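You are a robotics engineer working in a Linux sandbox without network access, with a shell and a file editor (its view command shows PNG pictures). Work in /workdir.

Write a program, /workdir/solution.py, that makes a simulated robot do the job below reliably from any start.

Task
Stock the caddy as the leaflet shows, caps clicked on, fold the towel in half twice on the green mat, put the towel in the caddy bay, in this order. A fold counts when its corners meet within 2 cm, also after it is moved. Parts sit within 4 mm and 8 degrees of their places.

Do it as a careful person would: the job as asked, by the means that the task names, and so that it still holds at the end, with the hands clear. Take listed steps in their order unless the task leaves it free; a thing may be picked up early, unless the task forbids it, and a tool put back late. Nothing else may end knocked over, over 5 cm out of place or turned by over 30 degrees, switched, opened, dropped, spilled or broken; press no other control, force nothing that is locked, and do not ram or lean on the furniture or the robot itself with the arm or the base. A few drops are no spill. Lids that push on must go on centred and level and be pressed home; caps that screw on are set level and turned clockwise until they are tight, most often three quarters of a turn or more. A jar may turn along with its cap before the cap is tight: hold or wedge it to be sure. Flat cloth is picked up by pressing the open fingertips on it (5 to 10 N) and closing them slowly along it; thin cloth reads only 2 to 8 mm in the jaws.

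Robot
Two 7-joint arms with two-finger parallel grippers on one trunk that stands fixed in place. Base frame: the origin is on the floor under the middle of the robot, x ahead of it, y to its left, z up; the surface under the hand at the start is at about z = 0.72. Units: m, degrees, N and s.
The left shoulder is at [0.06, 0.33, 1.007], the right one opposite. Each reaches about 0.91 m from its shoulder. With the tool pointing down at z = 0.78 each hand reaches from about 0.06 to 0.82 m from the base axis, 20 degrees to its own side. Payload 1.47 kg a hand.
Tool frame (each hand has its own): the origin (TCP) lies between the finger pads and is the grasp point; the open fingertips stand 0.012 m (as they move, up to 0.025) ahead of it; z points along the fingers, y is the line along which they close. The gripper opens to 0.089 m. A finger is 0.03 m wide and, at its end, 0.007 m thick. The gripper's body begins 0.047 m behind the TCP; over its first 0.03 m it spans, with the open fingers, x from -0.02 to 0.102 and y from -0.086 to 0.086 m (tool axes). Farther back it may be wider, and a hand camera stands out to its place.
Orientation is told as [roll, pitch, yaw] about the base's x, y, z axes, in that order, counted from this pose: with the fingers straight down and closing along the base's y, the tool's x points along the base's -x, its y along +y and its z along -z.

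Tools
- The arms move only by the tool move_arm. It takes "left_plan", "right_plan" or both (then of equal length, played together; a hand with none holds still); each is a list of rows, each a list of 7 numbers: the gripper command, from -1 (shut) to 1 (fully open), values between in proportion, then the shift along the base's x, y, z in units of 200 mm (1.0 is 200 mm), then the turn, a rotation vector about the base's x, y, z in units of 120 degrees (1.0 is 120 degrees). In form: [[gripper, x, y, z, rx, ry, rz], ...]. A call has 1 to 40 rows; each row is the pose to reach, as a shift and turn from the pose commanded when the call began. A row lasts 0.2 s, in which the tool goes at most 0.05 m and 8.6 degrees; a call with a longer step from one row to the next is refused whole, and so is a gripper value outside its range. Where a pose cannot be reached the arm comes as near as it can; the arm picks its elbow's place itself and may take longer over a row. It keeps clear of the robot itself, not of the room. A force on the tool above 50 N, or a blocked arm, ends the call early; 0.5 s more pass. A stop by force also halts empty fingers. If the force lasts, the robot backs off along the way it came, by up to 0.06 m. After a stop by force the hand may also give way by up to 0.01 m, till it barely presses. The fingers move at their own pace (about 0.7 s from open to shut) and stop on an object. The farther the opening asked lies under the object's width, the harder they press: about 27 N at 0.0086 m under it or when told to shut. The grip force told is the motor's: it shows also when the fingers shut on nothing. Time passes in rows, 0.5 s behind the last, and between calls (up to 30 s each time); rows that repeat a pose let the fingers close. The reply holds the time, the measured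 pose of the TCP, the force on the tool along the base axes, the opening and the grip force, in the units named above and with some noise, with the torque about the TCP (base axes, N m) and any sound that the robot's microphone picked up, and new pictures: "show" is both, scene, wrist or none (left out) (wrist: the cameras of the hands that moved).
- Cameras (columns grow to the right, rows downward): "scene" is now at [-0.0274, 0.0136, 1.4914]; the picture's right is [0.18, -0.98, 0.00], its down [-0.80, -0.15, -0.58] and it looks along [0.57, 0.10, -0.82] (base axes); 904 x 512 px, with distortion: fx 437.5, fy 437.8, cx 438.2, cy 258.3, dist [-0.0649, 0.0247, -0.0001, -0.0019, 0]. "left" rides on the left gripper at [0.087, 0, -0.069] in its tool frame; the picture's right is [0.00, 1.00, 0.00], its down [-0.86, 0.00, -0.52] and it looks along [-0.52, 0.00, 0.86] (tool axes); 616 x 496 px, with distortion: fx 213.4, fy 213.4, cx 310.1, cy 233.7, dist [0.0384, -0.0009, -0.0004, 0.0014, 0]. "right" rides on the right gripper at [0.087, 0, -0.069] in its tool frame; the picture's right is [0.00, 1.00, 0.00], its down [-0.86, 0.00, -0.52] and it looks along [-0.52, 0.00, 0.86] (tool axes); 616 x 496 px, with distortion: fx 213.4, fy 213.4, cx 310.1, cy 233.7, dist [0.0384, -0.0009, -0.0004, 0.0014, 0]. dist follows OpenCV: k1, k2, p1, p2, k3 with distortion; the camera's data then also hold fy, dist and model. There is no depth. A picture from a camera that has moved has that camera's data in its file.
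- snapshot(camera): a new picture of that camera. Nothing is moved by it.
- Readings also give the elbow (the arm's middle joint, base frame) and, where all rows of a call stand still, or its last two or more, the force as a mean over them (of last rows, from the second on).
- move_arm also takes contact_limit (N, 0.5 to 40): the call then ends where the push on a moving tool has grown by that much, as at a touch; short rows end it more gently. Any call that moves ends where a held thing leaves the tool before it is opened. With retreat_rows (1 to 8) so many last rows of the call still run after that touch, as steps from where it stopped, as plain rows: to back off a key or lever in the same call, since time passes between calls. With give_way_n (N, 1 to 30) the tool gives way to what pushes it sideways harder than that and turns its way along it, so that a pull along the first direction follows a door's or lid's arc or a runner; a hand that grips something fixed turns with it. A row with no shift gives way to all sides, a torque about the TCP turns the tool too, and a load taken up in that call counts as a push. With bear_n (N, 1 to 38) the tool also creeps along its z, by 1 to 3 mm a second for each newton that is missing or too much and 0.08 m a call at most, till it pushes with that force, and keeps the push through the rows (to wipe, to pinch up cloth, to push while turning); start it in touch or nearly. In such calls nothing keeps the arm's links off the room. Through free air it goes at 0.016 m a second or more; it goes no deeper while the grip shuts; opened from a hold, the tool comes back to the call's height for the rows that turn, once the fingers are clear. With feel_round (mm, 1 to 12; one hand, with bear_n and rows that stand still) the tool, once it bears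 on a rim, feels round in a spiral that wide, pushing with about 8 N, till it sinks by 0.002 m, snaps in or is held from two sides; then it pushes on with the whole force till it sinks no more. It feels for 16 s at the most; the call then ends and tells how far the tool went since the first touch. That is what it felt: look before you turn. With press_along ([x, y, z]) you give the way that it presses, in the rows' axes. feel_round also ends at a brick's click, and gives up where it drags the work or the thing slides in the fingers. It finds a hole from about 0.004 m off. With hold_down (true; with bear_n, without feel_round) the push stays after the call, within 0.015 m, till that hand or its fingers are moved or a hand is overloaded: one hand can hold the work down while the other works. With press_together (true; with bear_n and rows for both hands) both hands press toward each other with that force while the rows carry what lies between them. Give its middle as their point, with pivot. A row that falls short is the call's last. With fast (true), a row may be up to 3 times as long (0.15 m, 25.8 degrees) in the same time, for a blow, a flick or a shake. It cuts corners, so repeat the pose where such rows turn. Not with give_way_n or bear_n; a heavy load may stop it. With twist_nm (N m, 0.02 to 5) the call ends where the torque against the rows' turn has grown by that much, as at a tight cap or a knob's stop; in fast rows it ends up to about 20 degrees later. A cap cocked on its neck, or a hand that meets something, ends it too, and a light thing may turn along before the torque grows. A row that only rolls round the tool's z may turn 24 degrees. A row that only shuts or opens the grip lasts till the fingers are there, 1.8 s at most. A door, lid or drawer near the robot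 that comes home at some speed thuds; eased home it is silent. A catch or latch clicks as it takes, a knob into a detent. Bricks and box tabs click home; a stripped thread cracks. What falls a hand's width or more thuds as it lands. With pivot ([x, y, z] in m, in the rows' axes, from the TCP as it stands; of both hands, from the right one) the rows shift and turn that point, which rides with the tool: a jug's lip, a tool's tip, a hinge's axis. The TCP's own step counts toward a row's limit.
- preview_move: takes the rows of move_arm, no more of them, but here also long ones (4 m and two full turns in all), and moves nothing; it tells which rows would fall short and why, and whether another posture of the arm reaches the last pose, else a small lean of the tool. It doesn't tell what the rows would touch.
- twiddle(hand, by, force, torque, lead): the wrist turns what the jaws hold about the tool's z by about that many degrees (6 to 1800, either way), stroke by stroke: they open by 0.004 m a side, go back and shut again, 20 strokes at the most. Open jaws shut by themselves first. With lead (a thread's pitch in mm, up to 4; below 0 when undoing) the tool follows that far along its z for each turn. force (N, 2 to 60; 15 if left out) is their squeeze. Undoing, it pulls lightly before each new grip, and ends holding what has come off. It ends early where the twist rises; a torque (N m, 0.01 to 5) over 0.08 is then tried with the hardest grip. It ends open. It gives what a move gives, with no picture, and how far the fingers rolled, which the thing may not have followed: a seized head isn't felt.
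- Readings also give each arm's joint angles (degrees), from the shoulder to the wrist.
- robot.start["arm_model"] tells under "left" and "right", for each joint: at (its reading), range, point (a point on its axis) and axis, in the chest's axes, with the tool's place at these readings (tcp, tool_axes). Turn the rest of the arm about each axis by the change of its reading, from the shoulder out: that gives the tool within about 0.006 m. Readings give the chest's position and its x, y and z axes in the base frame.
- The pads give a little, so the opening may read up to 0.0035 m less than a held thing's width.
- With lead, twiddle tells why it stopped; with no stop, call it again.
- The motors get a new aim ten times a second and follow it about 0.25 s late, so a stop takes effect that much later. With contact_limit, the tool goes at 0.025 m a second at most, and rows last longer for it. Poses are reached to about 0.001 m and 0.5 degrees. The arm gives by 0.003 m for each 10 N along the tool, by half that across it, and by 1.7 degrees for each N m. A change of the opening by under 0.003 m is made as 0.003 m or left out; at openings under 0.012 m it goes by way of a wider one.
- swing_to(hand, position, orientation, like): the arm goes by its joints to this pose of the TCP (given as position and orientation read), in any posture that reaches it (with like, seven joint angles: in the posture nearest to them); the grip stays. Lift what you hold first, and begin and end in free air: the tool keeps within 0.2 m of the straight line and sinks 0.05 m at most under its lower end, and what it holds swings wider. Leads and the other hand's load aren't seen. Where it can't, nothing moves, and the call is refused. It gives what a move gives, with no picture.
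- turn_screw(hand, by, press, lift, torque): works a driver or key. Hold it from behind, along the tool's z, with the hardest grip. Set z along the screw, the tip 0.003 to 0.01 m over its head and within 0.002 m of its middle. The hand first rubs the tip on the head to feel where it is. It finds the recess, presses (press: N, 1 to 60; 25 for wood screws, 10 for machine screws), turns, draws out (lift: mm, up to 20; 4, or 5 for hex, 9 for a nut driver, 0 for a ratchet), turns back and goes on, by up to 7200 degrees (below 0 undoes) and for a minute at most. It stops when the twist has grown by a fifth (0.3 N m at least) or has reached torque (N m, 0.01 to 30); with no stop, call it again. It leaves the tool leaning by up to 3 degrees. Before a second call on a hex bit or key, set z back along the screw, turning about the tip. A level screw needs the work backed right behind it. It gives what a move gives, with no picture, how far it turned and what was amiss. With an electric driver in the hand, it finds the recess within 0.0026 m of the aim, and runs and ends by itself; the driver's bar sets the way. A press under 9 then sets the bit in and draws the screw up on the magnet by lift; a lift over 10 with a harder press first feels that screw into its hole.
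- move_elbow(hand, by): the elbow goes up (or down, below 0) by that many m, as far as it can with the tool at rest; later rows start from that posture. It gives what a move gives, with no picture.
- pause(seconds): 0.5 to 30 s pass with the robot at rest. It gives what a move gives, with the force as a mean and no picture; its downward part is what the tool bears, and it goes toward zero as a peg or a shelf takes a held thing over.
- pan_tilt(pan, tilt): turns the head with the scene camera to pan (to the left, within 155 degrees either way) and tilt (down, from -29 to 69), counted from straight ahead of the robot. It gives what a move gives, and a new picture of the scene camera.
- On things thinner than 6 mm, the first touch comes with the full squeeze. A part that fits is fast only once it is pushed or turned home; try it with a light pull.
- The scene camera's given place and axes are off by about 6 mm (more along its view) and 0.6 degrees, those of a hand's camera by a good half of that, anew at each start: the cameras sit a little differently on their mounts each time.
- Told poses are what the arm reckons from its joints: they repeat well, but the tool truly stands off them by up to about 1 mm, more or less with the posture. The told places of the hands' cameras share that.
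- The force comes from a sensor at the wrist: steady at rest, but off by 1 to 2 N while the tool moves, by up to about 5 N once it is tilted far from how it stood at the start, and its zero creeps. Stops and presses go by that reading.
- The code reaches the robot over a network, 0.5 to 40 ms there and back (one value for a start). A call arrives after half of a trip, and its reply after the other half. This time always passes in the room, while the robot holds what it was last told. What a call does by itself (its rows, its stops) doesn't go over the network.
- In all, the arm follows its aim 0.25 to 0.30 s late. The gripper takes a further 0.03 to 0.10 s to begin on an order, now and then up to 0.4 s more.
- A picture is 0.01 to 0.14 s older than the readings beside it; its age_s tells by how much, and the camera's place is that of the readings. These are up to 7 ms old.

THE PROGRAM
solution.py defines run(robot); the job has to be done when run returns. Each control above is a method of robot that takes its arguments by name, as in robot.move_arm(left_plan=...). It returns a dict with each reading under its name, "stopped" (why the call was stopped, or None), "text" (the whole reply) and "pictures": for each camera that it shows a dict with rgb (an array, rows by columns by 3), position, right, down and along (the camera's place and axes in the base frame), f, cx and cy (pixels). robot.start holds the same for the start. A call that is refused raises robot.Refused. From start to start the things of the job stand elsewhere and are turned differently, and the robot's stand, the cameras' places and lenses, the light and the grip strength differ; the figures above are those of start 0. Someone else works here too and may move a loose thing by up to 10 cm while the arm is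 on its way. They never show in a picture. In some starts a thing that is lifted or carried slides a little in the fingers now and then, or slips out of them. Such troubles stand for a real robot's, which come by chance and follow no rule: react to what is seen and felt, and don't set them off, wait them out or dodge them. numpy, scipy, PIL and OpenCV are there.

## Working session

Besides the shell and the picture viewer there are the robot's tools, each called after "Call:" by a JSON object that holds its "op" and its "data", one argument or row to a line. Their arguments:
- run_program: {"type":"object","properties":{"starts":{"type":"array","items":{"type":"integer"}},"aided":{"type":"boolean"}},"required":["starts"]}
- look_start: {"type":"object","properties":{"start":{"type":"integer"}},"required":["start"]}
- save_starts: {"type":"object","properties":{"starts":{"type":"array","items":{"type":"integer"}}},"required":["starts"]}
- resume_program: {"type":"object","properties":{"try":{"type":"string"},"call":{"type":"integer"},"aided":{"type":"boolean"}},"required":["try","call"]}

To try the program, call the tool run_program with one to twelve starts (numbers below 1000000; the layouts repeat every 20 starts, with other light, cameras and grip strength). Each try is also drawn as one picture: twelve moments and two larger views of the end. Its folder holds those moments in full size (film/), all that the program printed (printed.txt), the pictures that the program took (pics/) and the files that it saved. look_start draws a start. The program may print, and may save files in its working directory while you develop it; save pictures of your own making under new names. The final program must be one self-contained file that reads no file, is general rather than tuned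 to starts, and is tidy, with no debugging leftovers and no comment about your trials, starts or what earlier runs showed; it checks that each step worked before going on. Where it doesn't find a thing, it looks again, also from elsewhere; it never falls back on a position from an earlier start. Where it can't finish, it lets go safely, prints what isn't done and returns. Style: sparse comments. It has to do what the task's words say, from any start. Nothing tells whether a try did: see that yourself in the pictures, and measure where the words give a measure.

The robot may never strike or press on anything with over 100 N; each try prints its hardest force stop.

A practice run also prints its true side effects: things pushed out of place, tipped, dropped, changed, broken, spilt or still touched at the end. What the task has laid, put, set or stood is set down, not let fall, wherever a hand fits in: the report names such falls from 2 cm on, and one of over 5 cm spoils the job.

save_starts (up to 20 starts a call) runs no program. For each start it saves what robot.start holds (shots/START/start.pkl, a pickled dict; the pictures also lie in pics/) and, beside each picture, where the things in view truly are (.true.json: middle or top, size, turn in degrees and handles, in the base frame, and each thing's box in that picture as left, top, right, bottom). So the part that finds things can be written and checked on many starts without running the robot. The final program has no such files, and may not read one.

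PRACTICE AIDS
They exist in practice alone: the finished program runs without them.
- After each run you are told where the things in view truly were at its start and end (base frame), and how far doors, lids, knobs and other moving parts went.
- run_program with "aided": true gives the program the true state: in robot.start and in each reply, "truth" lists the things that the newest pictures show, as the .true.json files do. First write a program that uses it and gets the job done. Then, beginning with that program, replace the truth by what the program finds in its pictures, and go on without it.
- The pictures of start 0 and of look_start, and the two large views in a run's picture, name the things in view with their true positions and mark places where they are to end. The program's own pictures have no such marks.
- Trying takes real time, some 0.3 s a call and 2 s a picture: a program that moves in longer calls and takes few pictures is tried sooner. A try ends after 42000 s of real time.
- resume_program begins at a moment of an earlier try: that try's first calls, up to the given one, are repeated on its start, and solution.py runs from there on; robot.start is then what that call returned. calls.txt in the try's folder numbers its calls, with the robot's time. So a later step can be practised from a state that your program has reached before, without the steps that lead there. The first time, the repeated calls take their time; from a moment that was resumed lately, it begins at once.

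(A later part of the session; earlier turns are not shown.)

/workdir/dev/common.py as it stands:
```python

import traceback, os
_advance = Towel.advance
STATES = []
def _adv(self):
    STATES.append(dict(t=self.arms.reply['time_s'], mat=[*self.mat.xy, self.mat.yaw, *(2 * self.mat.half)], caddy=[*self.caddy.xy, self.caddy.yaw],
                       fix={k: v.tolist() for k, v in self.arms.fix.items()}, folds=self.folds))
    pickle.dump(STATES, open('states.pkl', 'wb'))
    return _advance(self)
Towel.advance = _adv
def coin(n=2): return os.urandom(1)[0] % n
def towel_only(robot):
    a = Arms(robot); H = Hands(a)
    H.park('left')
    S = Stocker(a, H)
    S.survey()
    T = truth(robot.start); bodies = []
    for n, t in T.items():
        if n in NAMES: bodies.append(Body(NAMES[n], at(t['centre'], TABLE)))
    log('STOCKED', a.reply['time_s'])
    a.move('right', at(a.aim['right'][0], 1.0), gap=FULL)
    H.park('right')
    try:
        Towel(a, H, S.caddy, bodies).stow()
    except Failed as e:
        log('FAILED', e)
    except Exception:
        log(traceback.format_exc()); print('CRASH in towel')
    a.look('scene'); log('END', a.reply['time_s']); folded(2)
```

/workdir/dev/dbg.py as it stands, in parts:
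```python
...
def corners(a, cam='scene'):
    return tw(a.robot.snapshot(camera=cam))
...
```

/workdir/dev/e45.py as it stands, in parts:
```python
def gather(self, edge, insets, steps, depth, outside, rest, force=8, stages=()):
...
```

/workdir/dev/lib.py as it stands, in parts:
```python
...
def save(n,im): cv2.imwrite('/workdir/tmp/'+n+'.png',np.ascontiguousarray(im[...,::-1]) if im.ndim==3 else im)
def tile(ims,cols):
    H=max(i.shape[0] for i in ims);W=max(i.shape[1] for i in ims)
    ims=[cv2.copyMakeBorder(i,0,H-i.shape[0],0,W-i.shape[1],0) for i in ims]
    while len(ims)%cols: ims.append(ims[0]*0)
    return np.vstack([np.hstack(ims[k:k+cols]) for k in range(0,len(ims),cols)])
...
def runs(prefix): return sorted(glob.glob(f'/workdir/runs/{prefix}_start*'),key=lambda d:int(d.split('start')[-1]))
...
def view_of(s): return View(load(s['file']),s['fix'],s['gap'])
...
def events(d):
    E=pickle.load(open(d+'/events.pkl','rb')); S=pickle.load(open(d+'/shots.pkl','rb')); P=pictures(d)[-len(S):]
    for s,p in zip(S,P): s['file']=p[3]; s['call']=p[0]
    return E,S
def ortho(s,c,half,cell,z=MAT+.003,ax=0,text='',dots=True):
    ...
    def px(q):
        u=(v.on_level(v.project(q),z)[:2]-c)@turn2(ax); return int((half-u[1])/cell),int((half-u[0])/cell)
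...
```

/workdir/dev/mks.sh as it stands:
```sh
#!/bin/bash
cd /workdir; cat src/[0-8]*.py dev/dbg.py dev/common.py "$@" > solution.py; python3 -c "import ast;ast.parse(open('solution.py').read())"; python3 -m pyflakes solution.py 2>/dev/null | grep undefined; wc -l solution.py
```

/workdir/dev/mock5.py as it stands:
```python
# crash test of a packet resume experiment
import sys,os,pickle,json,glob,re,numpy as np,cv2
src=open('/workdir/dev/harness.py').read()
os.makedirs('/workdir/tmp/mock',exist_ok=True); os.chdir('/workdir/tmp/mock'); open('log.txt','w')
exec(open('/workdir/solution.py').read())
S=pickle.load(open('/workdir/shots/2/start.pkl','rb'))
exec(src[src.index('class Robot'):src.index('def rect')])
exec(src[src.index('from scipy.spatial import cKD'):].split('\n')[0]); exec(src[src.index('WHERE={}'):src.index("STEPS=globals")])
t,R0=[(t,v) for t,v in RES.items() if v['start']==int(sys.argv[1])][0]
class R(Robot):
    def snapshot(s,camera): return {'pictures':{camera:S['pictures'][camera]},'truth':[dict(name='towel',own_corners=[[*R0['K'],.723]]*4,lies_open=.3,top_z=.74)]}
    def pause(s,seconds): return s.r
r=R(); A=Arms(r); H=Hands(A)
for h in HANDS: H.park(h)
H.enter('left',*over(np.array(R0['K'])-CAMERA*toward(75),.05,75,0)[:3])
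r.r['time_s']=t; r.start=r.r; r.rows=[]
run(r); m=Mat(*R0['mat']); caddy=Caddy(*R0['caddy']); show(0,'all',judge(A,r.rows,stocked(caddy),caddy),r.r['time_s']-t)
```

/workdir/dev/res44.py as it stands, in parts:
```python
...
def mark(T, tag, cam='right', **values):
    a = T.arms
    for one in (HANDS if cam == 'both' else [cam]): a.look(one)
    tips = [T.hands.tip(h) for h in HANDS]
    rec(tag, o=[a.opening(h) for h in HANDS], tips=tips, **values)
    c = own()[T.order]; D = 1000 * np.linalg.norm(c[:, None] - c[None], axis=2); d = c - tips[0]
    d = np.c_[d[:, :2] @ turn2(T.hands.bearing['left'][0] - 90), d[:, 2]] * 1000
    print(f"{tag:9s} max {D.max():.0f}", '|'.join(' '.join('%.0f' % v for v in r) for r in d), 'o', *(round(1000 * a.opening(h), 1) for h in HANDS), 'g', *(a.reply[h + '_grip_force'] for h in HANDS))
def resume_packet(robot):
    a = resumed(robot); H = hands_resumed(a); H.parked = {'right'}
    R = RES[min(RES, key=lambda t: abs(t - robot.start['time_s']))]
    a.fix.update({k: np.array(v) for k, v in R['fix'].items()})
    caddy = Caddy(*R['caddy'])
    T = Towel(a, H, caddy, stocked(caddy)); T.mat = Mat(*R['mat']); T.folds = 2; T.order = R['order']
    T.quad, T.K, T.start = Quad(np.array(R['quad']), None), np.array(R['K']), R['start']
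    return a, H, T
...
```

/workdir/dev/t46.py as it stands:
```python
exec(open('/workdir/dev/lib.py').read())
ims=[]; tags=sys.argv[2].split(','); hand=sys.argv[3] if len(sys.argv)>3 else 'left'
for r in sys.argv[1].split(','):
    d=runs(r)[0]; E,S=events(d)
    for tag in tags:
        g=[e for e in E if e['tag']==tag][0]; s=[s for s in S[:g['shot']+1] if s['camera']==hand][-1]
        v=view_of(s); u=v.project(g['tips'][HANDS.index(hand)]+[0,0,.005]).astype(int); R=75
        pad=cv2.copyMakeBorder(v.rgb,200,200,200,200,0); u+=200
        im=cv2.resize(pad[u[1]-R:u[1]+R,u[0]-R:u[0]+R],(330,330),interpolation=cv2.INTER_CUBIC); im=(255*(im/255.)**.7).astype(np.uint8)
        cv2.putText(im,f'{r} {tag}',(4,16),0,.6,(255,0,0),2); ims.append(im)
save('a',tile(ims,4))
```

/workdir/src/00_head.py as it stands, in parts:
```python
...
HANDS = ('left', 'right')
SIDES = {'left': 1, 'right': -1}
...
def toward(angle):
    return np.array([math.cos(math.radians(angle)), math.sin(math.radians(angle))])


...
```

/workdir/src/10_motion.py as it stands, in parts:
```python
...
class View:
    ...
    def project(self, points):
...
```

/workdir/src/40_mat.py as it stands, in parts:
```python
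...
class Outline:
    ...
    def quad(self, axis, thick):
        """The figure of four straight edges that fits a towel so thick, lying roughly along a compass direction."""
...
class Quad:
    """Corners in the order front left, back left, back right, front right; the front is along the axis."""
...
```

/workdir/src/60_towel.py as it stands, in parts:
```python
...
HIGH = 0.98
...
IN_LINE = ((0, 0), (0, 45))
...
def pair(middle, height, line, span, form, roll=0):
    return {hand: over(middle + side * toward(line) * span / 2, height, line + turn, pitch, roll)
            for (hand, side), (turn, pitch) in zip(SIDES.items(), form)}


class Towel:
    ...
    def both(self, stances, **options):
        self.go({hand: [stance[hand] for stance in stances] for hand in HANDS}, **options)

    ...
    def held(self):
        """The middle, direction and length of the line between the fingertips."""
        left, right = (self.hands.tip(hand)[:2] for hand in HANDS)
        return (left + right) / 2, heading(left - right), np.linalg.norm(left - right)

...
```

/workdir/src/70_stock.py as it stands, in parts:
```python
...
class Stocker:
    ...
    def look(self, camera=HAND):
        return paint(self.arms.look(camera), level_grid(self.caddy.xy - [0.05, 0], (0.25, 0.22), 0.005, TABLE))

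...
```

View /workdir/tmp/a.png

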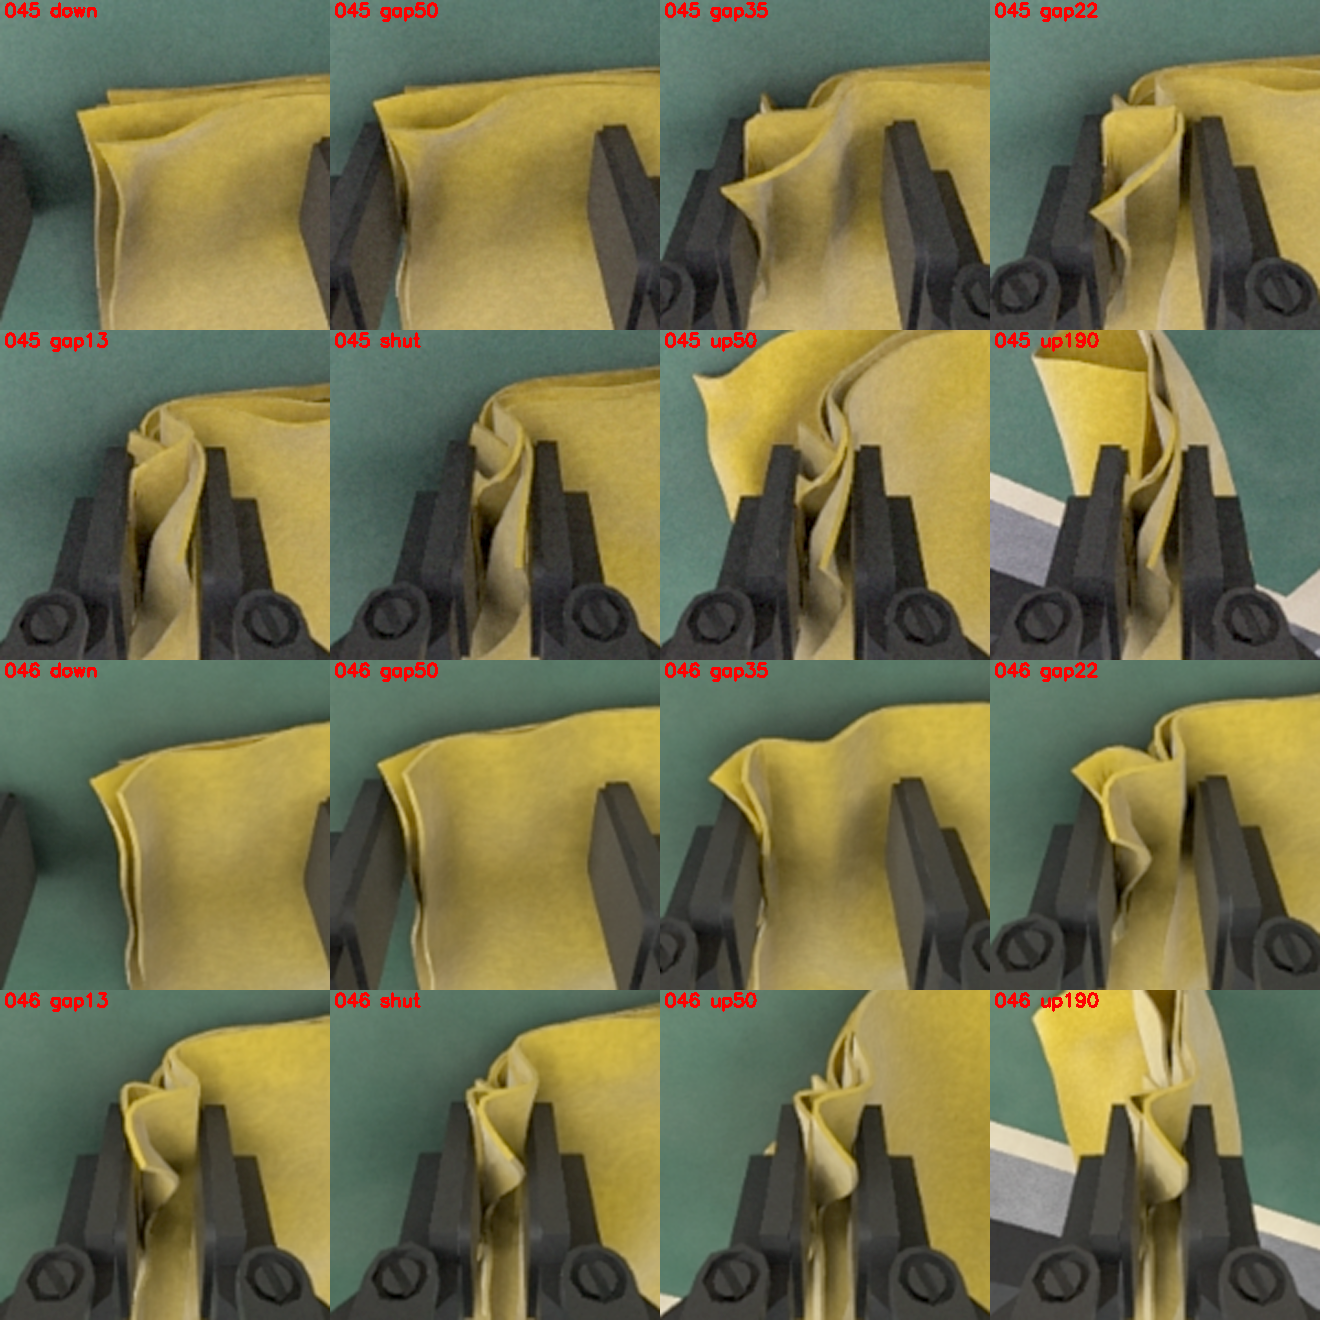

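```bash
cd /workdir && python3 dev/t46.py 045,046 down,gap35,gap22,shut right
```

```text
(no output)
```

View /workdir/tmp/a.png

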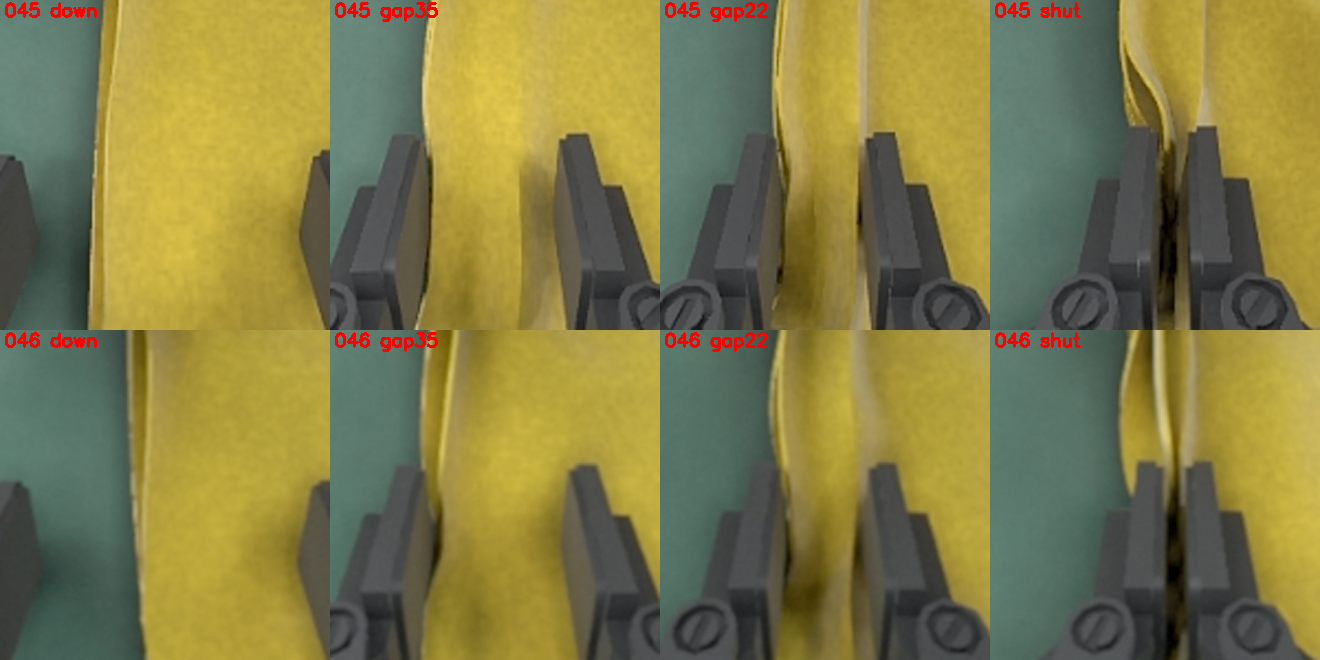

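```bash
cd /workdir && cat > dev/e46.py <<'E'

@guarded
def run(robot):
    a, H, T = resume_packet(robot)
    edge = np.array([T.K, T.K + T.quad.corners[0] - T.quad.corners[3]])
    T.gather(edge, (0.04, 0.03), (0.0045, 0.0055), 0.054, 0.016, 0.013)
    a.look('left')
    middle, line, span = T.held(); into = toward(line - 90)
    T.both([pair(middle + s * into, height, line, span, IN_LINE) for s, height in ((0.03, 0.075), (0.06, 0.125), (0.07, 0.19))], step=0.03)
    mark(T, 'up', 'left')
    mark(T, 'hang', 'scene')
E
dev/mks.sh dev/res44.py dev/e46.py && python3 dev/mock5.py 268 | tail -1
```

```text
2094 solution.py
 0 all     t 16 hand   37 arm  118 part  392 caddy  251 j7 101 j4  80 ik   0 j6  40 tiltl  13 tiltr  47
```

Call:
{"op": "resume_program", "data": {
  "try": "044_start268",
  "call": 366,
  "aided": true
}}

```text
start 268: the program ran to its end; ended at 663 s after 13 calls; force stops 0; side effects: kit towel is still touched; picture: runs/047_start268/film.png
truly, at the start (base frame, m): cleaning caddy middle [0.638, -0.165, 0.738], turned -88.0 degrees; air duster can middle [0.377, 0.002, 0.8], turned 124.0 degrees; wipes pot middle [0.443, -0.32, 0.761], turned -26.0 degrees; blue spray bottle middle [0.433, -0.203, 0.772], turned 13.0 degrees; green spray bottle middle [0.388, -0.142, 0.772], turned -102.0 degrees; swab tube middle [0.328, -0.196, 0.759], turned 0.0 degrees; keyboard brush middle [0.343, -0.383, 0.76], turned -32.0 degrees; label remover bottle middle [0.464, -0.116, 0.757], turned -108.0 degrees; blue spray cap middle [0.468, -0.065, 0.733], turned -107.0 degrees; green spray cap middle [0.326, -0.141, 0.733], turned -110.0 degrees; red spray cap middle [0.469, 0.011, 0.733], turned -165.0 degrees; teal pot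 lid middle [0.35, -0.312, 0.728], turned -27.0 degrees; towel middle [0.502, 0.231, 0.74], its own corners [[0.535, 0.274, 0.723], [0.56, 0.139, 0.723], [0.549, 0.127, 0.723], [0.354, 0.28, 0.723]], 31% lying open; green mat top [0.56, 0.25, 0.722], turned -90.0 degrees; caddy bay top [0.635, -0.095, 0.725], turned -88.0 degrees
truly, at the end (base frame, m): cleaning caddy middle [0.638, -0.165, 0.738], turned -88.0 degrees; blue spray bottle middle [0.641, -0.233, 0.777], turned 13.0 degrees; swab tube middle [0.57, -0.224, 0.764], turned 1.0 degrees; keyboard brush middle [0.572, -0.27, 0.765], turned -29.0 degrees; label remover bottle middle [0.574, -0.316, 0.762], turned -108.0 degrees; towel middle [0.489, 0.28, 0.878], its own corners [[0.559, 0.32, 0.955], [0.54, 0.339, 0.924], [0.543, 0.336, 0.929], [0.547, 0.328, 0.955]], 8% lying open; green mat top [0.56, 0.25, 0.722], turned -90.0 degrees; caddy bay top [0.635, -0.095, 0.725], turned -88.0 degrees
gathered  max 40 -22 44 10|-17 44 16|-12 42 43|-2 48 44 o 10.8 4.7 g 22.2 25.1
up        max 41 -22 42 12|-18 43 16|-9 42 43|4 48 43 o 10.4 4.7 g 22.5 24.9
hang      max 41 -22 42 12|-18 43 17|-9 42 43|4 48 43 o 10.4 4.7 g 22.5 24.9
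```

Call:
{"op": "resume_program", "data": {
  "try": "044_start277",
  "call": 340,
  "aided": true
}}

```text
start 277: the program ran to its end; ended at 592 s after 3 calls; force stops 0; side effects: none; picture: runs/048_start277/film.png
truly, at the start (base frame, m): cleaning caddy middle [0.645, -0.308, 0.738], turned -89.0 degrees; air duster can middle [0.463, -0.149, 0.8], turned -7.0 degrees; wipes pot middle [0.468, -0.441, 0.761], turned -11.0 degrees; blue spray bottle middle [0.362, -0.391, 0.772], turned -86.0 degrees; green spray bottle middle [0.481, -0.323, 0.772], turned 175.0 degrees; swab tube middle [0.335, -0.276, 0.759], turned -61.0 degrees; keyboard brush middle [0.399, -0.442, 0.76], turned 94.0 degrees; label remover bottle middle [0.469, -0.215, 0.757], turned 117.0 degrees; blue spray cap middle [0.431, -0.516, 0.733], turned 69.0 degrees; green spray cap middle [0.359, -0.176, 0.733], turned -107.0 degrees; red spray cap middle [0.407, -0.326, 0.733], turned -163.0 degrees; teal pot lid middle [0.335, -0.48, 0.728], turned -79.0 degrees; towel middle [0.571, 0.037, 0.741], its own corners [[0.601, 0.079, 0.723], [0.619, -0.04, 0.736], [0.638, -0.054, 0.723], [0.43, 0.056, 0.723]], 30% lying open; green mat top [0.56, 0.1, 0.722], turned -90.0 degrees; caddy bay top [0.644, -0.238, 0.725], turned -89.0 degrees
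truly, at the end (base frame, m): cleaning caddy middle [0.645, -0.308, 0.738], turned -89.0 degrees; air duster can middle [0.719, -0.375, 0.805], turned -5.0 degrees; wipes pot middle [0.72, -0.446, 0.766], turned -11.0 degrees; blue spray bottle middle [0.647, -0.376, 0.777], turned -41.0 degrees; green spray bottle middle [0.649, -0.447, 0.777], turned 175.0 degrees; swab tube middle [0.577, -0.366, 0.764], turned -46.0 degrees; keyboard brush middle [0.578, -0.413, 0.765], turned 93.0 degrees; label remover bottle middle [0.58, -0.458, 0.762], turned 116.0 degrees; blue spray cap middle [0.647, -0.376, 0.821], turned 69.0 degrees; green spray cap middle [0.649, -0.447, 0.821], turned -109.0 degrees; red spray cap middle [0.719, -0.375, 0.878], turned 167.0 degrees; teal pot lid middle [0.72, -0.446, 0.804], turned -79.0 degrees; towel middle [0.463, 0.167, 0.727], its own corners [[0.507, 0.266, 0.742], [0.499, 0.261, 0.723], [0.501, 0.265, 0.725], [0.498, 0.27, 0.729]], 26% lying open; green mat top [0.56, 0.1, 0.722], turned -90.0 degrees; caddy bay top [0.644, -0.238, 0.725], turned -89.0 degrees
t recent call last):
  File "solution.py", line 2080, in run
    try: f(robot)
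         ~^^^^^^^
  File "solution.py", line 2089, in run
    T.gather(edge, (0.04, 0.03), (0.0045, 0.0055), 0.054, 0.016, 0.013)
    ~~~~~~~~^^^^^^^^^^^^^^^^^^^^^^^^^^^^^^^^^^^^^^^^^^^^^^^^^^^^^^^^^^^
  File "solution.py", line 1408, in gather
    self.go({hand: [stance(hand, gap, 0.04)] for hand in HANDS}, gap=gap)
    ~~~~~~~^^^^^^^^^^^^^^^^^^^^^^^^^^^^^^^^^^^^^^^^^^^^^^^^^^^^^^^^^^^^^^
  File "solution.py", line 1083, in go
    raise Missed('a hand did not get there')
<run_path>.Missed: a hand did not get there

CRASH
```

```bash
cd /workdir; ls -d --full-time -l runs/04[7-9]* | awk '{print $7,$9}'; cat runs/048*/log.txt | cut -c1-400; cat runs/047*/calls.txt | tail -14 | paste -sd'|'; python3 - <<'E'
exec(open('/workdir/dev/lib.py').read())
ims=[]
d=runs('047')[0]; E,S=events(d)
for s in S:
    v=view_of(s)
    if s['camera']=='scene':
        u=v.project(np.mean(E[-1]['tips'],0)-[0,0,.05]).astype(int); R=90
    else: u=v.project(s['pose'][s['camera']][0]-s['pose'][s['camera']][1][:,2]*.02).astype(int); R=75
    pad=cv2.copyMakeBorder(v.rgb,200,200,200,200,0); u+=200
    ims.append(cv2.resize(pad[u[1]-R:u[1]+R,u[0]-R:u[0]+R],(330,330),interpolation=cv2.INTER_CUBIC))
save('a',tile(ims,4))
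E
```

```text
00:17:12.789224627 runs/047_start268
00:18:45.265228527 runs/048_start277
   !! 591.5 ['right hand out of reach, approached as far as the arm can: row 4 (row 4: the arm would meet the other arm; short by 0.031 m and 1.0 degrees)'] [[-39, 10, 50, 143, -10, 29, 42], [68, 18, -2, 117, -73, 32, 104]]
366 638.3 s move_arm|367 640.3 s move_arm|368 643.4 s swing_to|369 646.5 s move_arm|370 647.5 s move_arm|371 649.4 s move_arm|372 653.1 s move_arm|373 659.4 s move_arm|374 661.1 s move_arm|375 661.1 s snapshot|376 661.1 s snapshot|377 663.3 s move_arm|378 663.3 s snapshot|379 663.3 s snapshot
```

View /workdir/tmp/a.png

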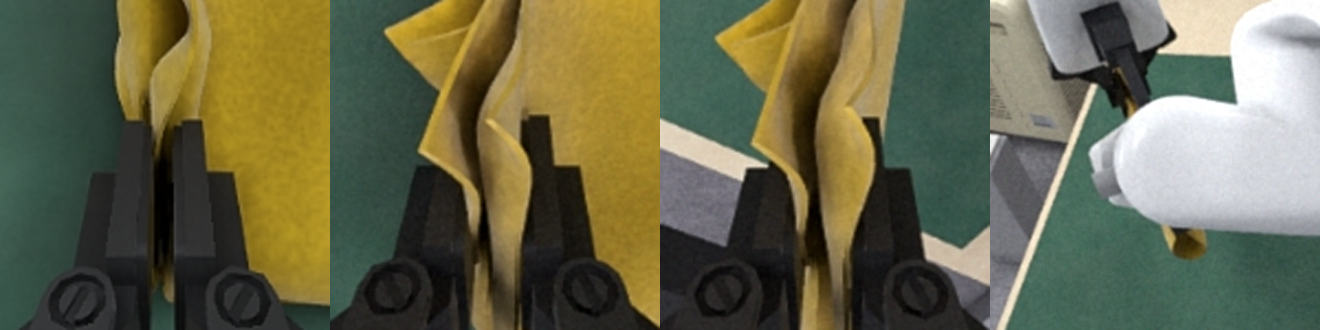

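```bash
cd /workdir
cat > dev/seamdata.py <<'E'
exec(open('/workdir/dev/lib.py').read())
def strips(run):
    out=[]
    for d in runs(run):
        E,S=events(d)
        for e in E:
            if e['tag'].startswith('strip'):
                q=Quad(e['quad'],None)
                for k,(h,s) in enumerate(zip(HANDS,S[e['shot']-1:e['shot']+1])):
                    out.append(dict(name=f"{d[-3:]} {e['t']:.0f}{h[0]}",s=s,guess=q.corners[3-k],axis=q.axis,side=SIDES[h],top=e['c'][e['top'][k]],low=e['c'][e['low'][k]],tag=e['tag']))
    return out
def packets(run):
    out=[]
    for d in runs(run):
        E,S=events(d); last=None
        for e in E:
            if e['tag'] in('packet','bay') and (last is None or np.abs(last-e['c']).max()>.001):
                last=e['c']; order=[e['low'][0],e['top'][0],e['top'][1],e['low'][1]]
                out.append(dict(name=f"{d[-3:]} {e['t']:.0f} {e['tag']}",s=S[e['shot']],K=e['K'],outward=Quad(e['quad'],None).axis-45 if e['tag']=='packet' else e['outward'],c=e['c'][order]))
    return out
E
cat > dev/t47.py <<'E'
exec(open('/workdir/dev/seamdata.py').read())
D=[x for x in strips('044') if x['tag']=='strip']
seen=set(); ims=[]
for x in D:
    key=x['name'][:3]+x['name'][-1]
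    if key in seen: continue
    seen.add(key)
    c=x['guess']-x['side']*.025*toward(x['axis'])-.025*toward(x['axis']-90)
    im=ortho(x['s'],c,.055,.0004,ax=x['axis']-90,text=x['name'],dots=False)
    for p,col in ((x['top'],(255,0,0)),(x['low'],(0,0,255))): cv2.circle(im,ortho.px(p),2,col,-1)
    ims.append(im)
save('a',tile(ims,6))
E
python3 dev/t47.py
```

```text
(no output)
```

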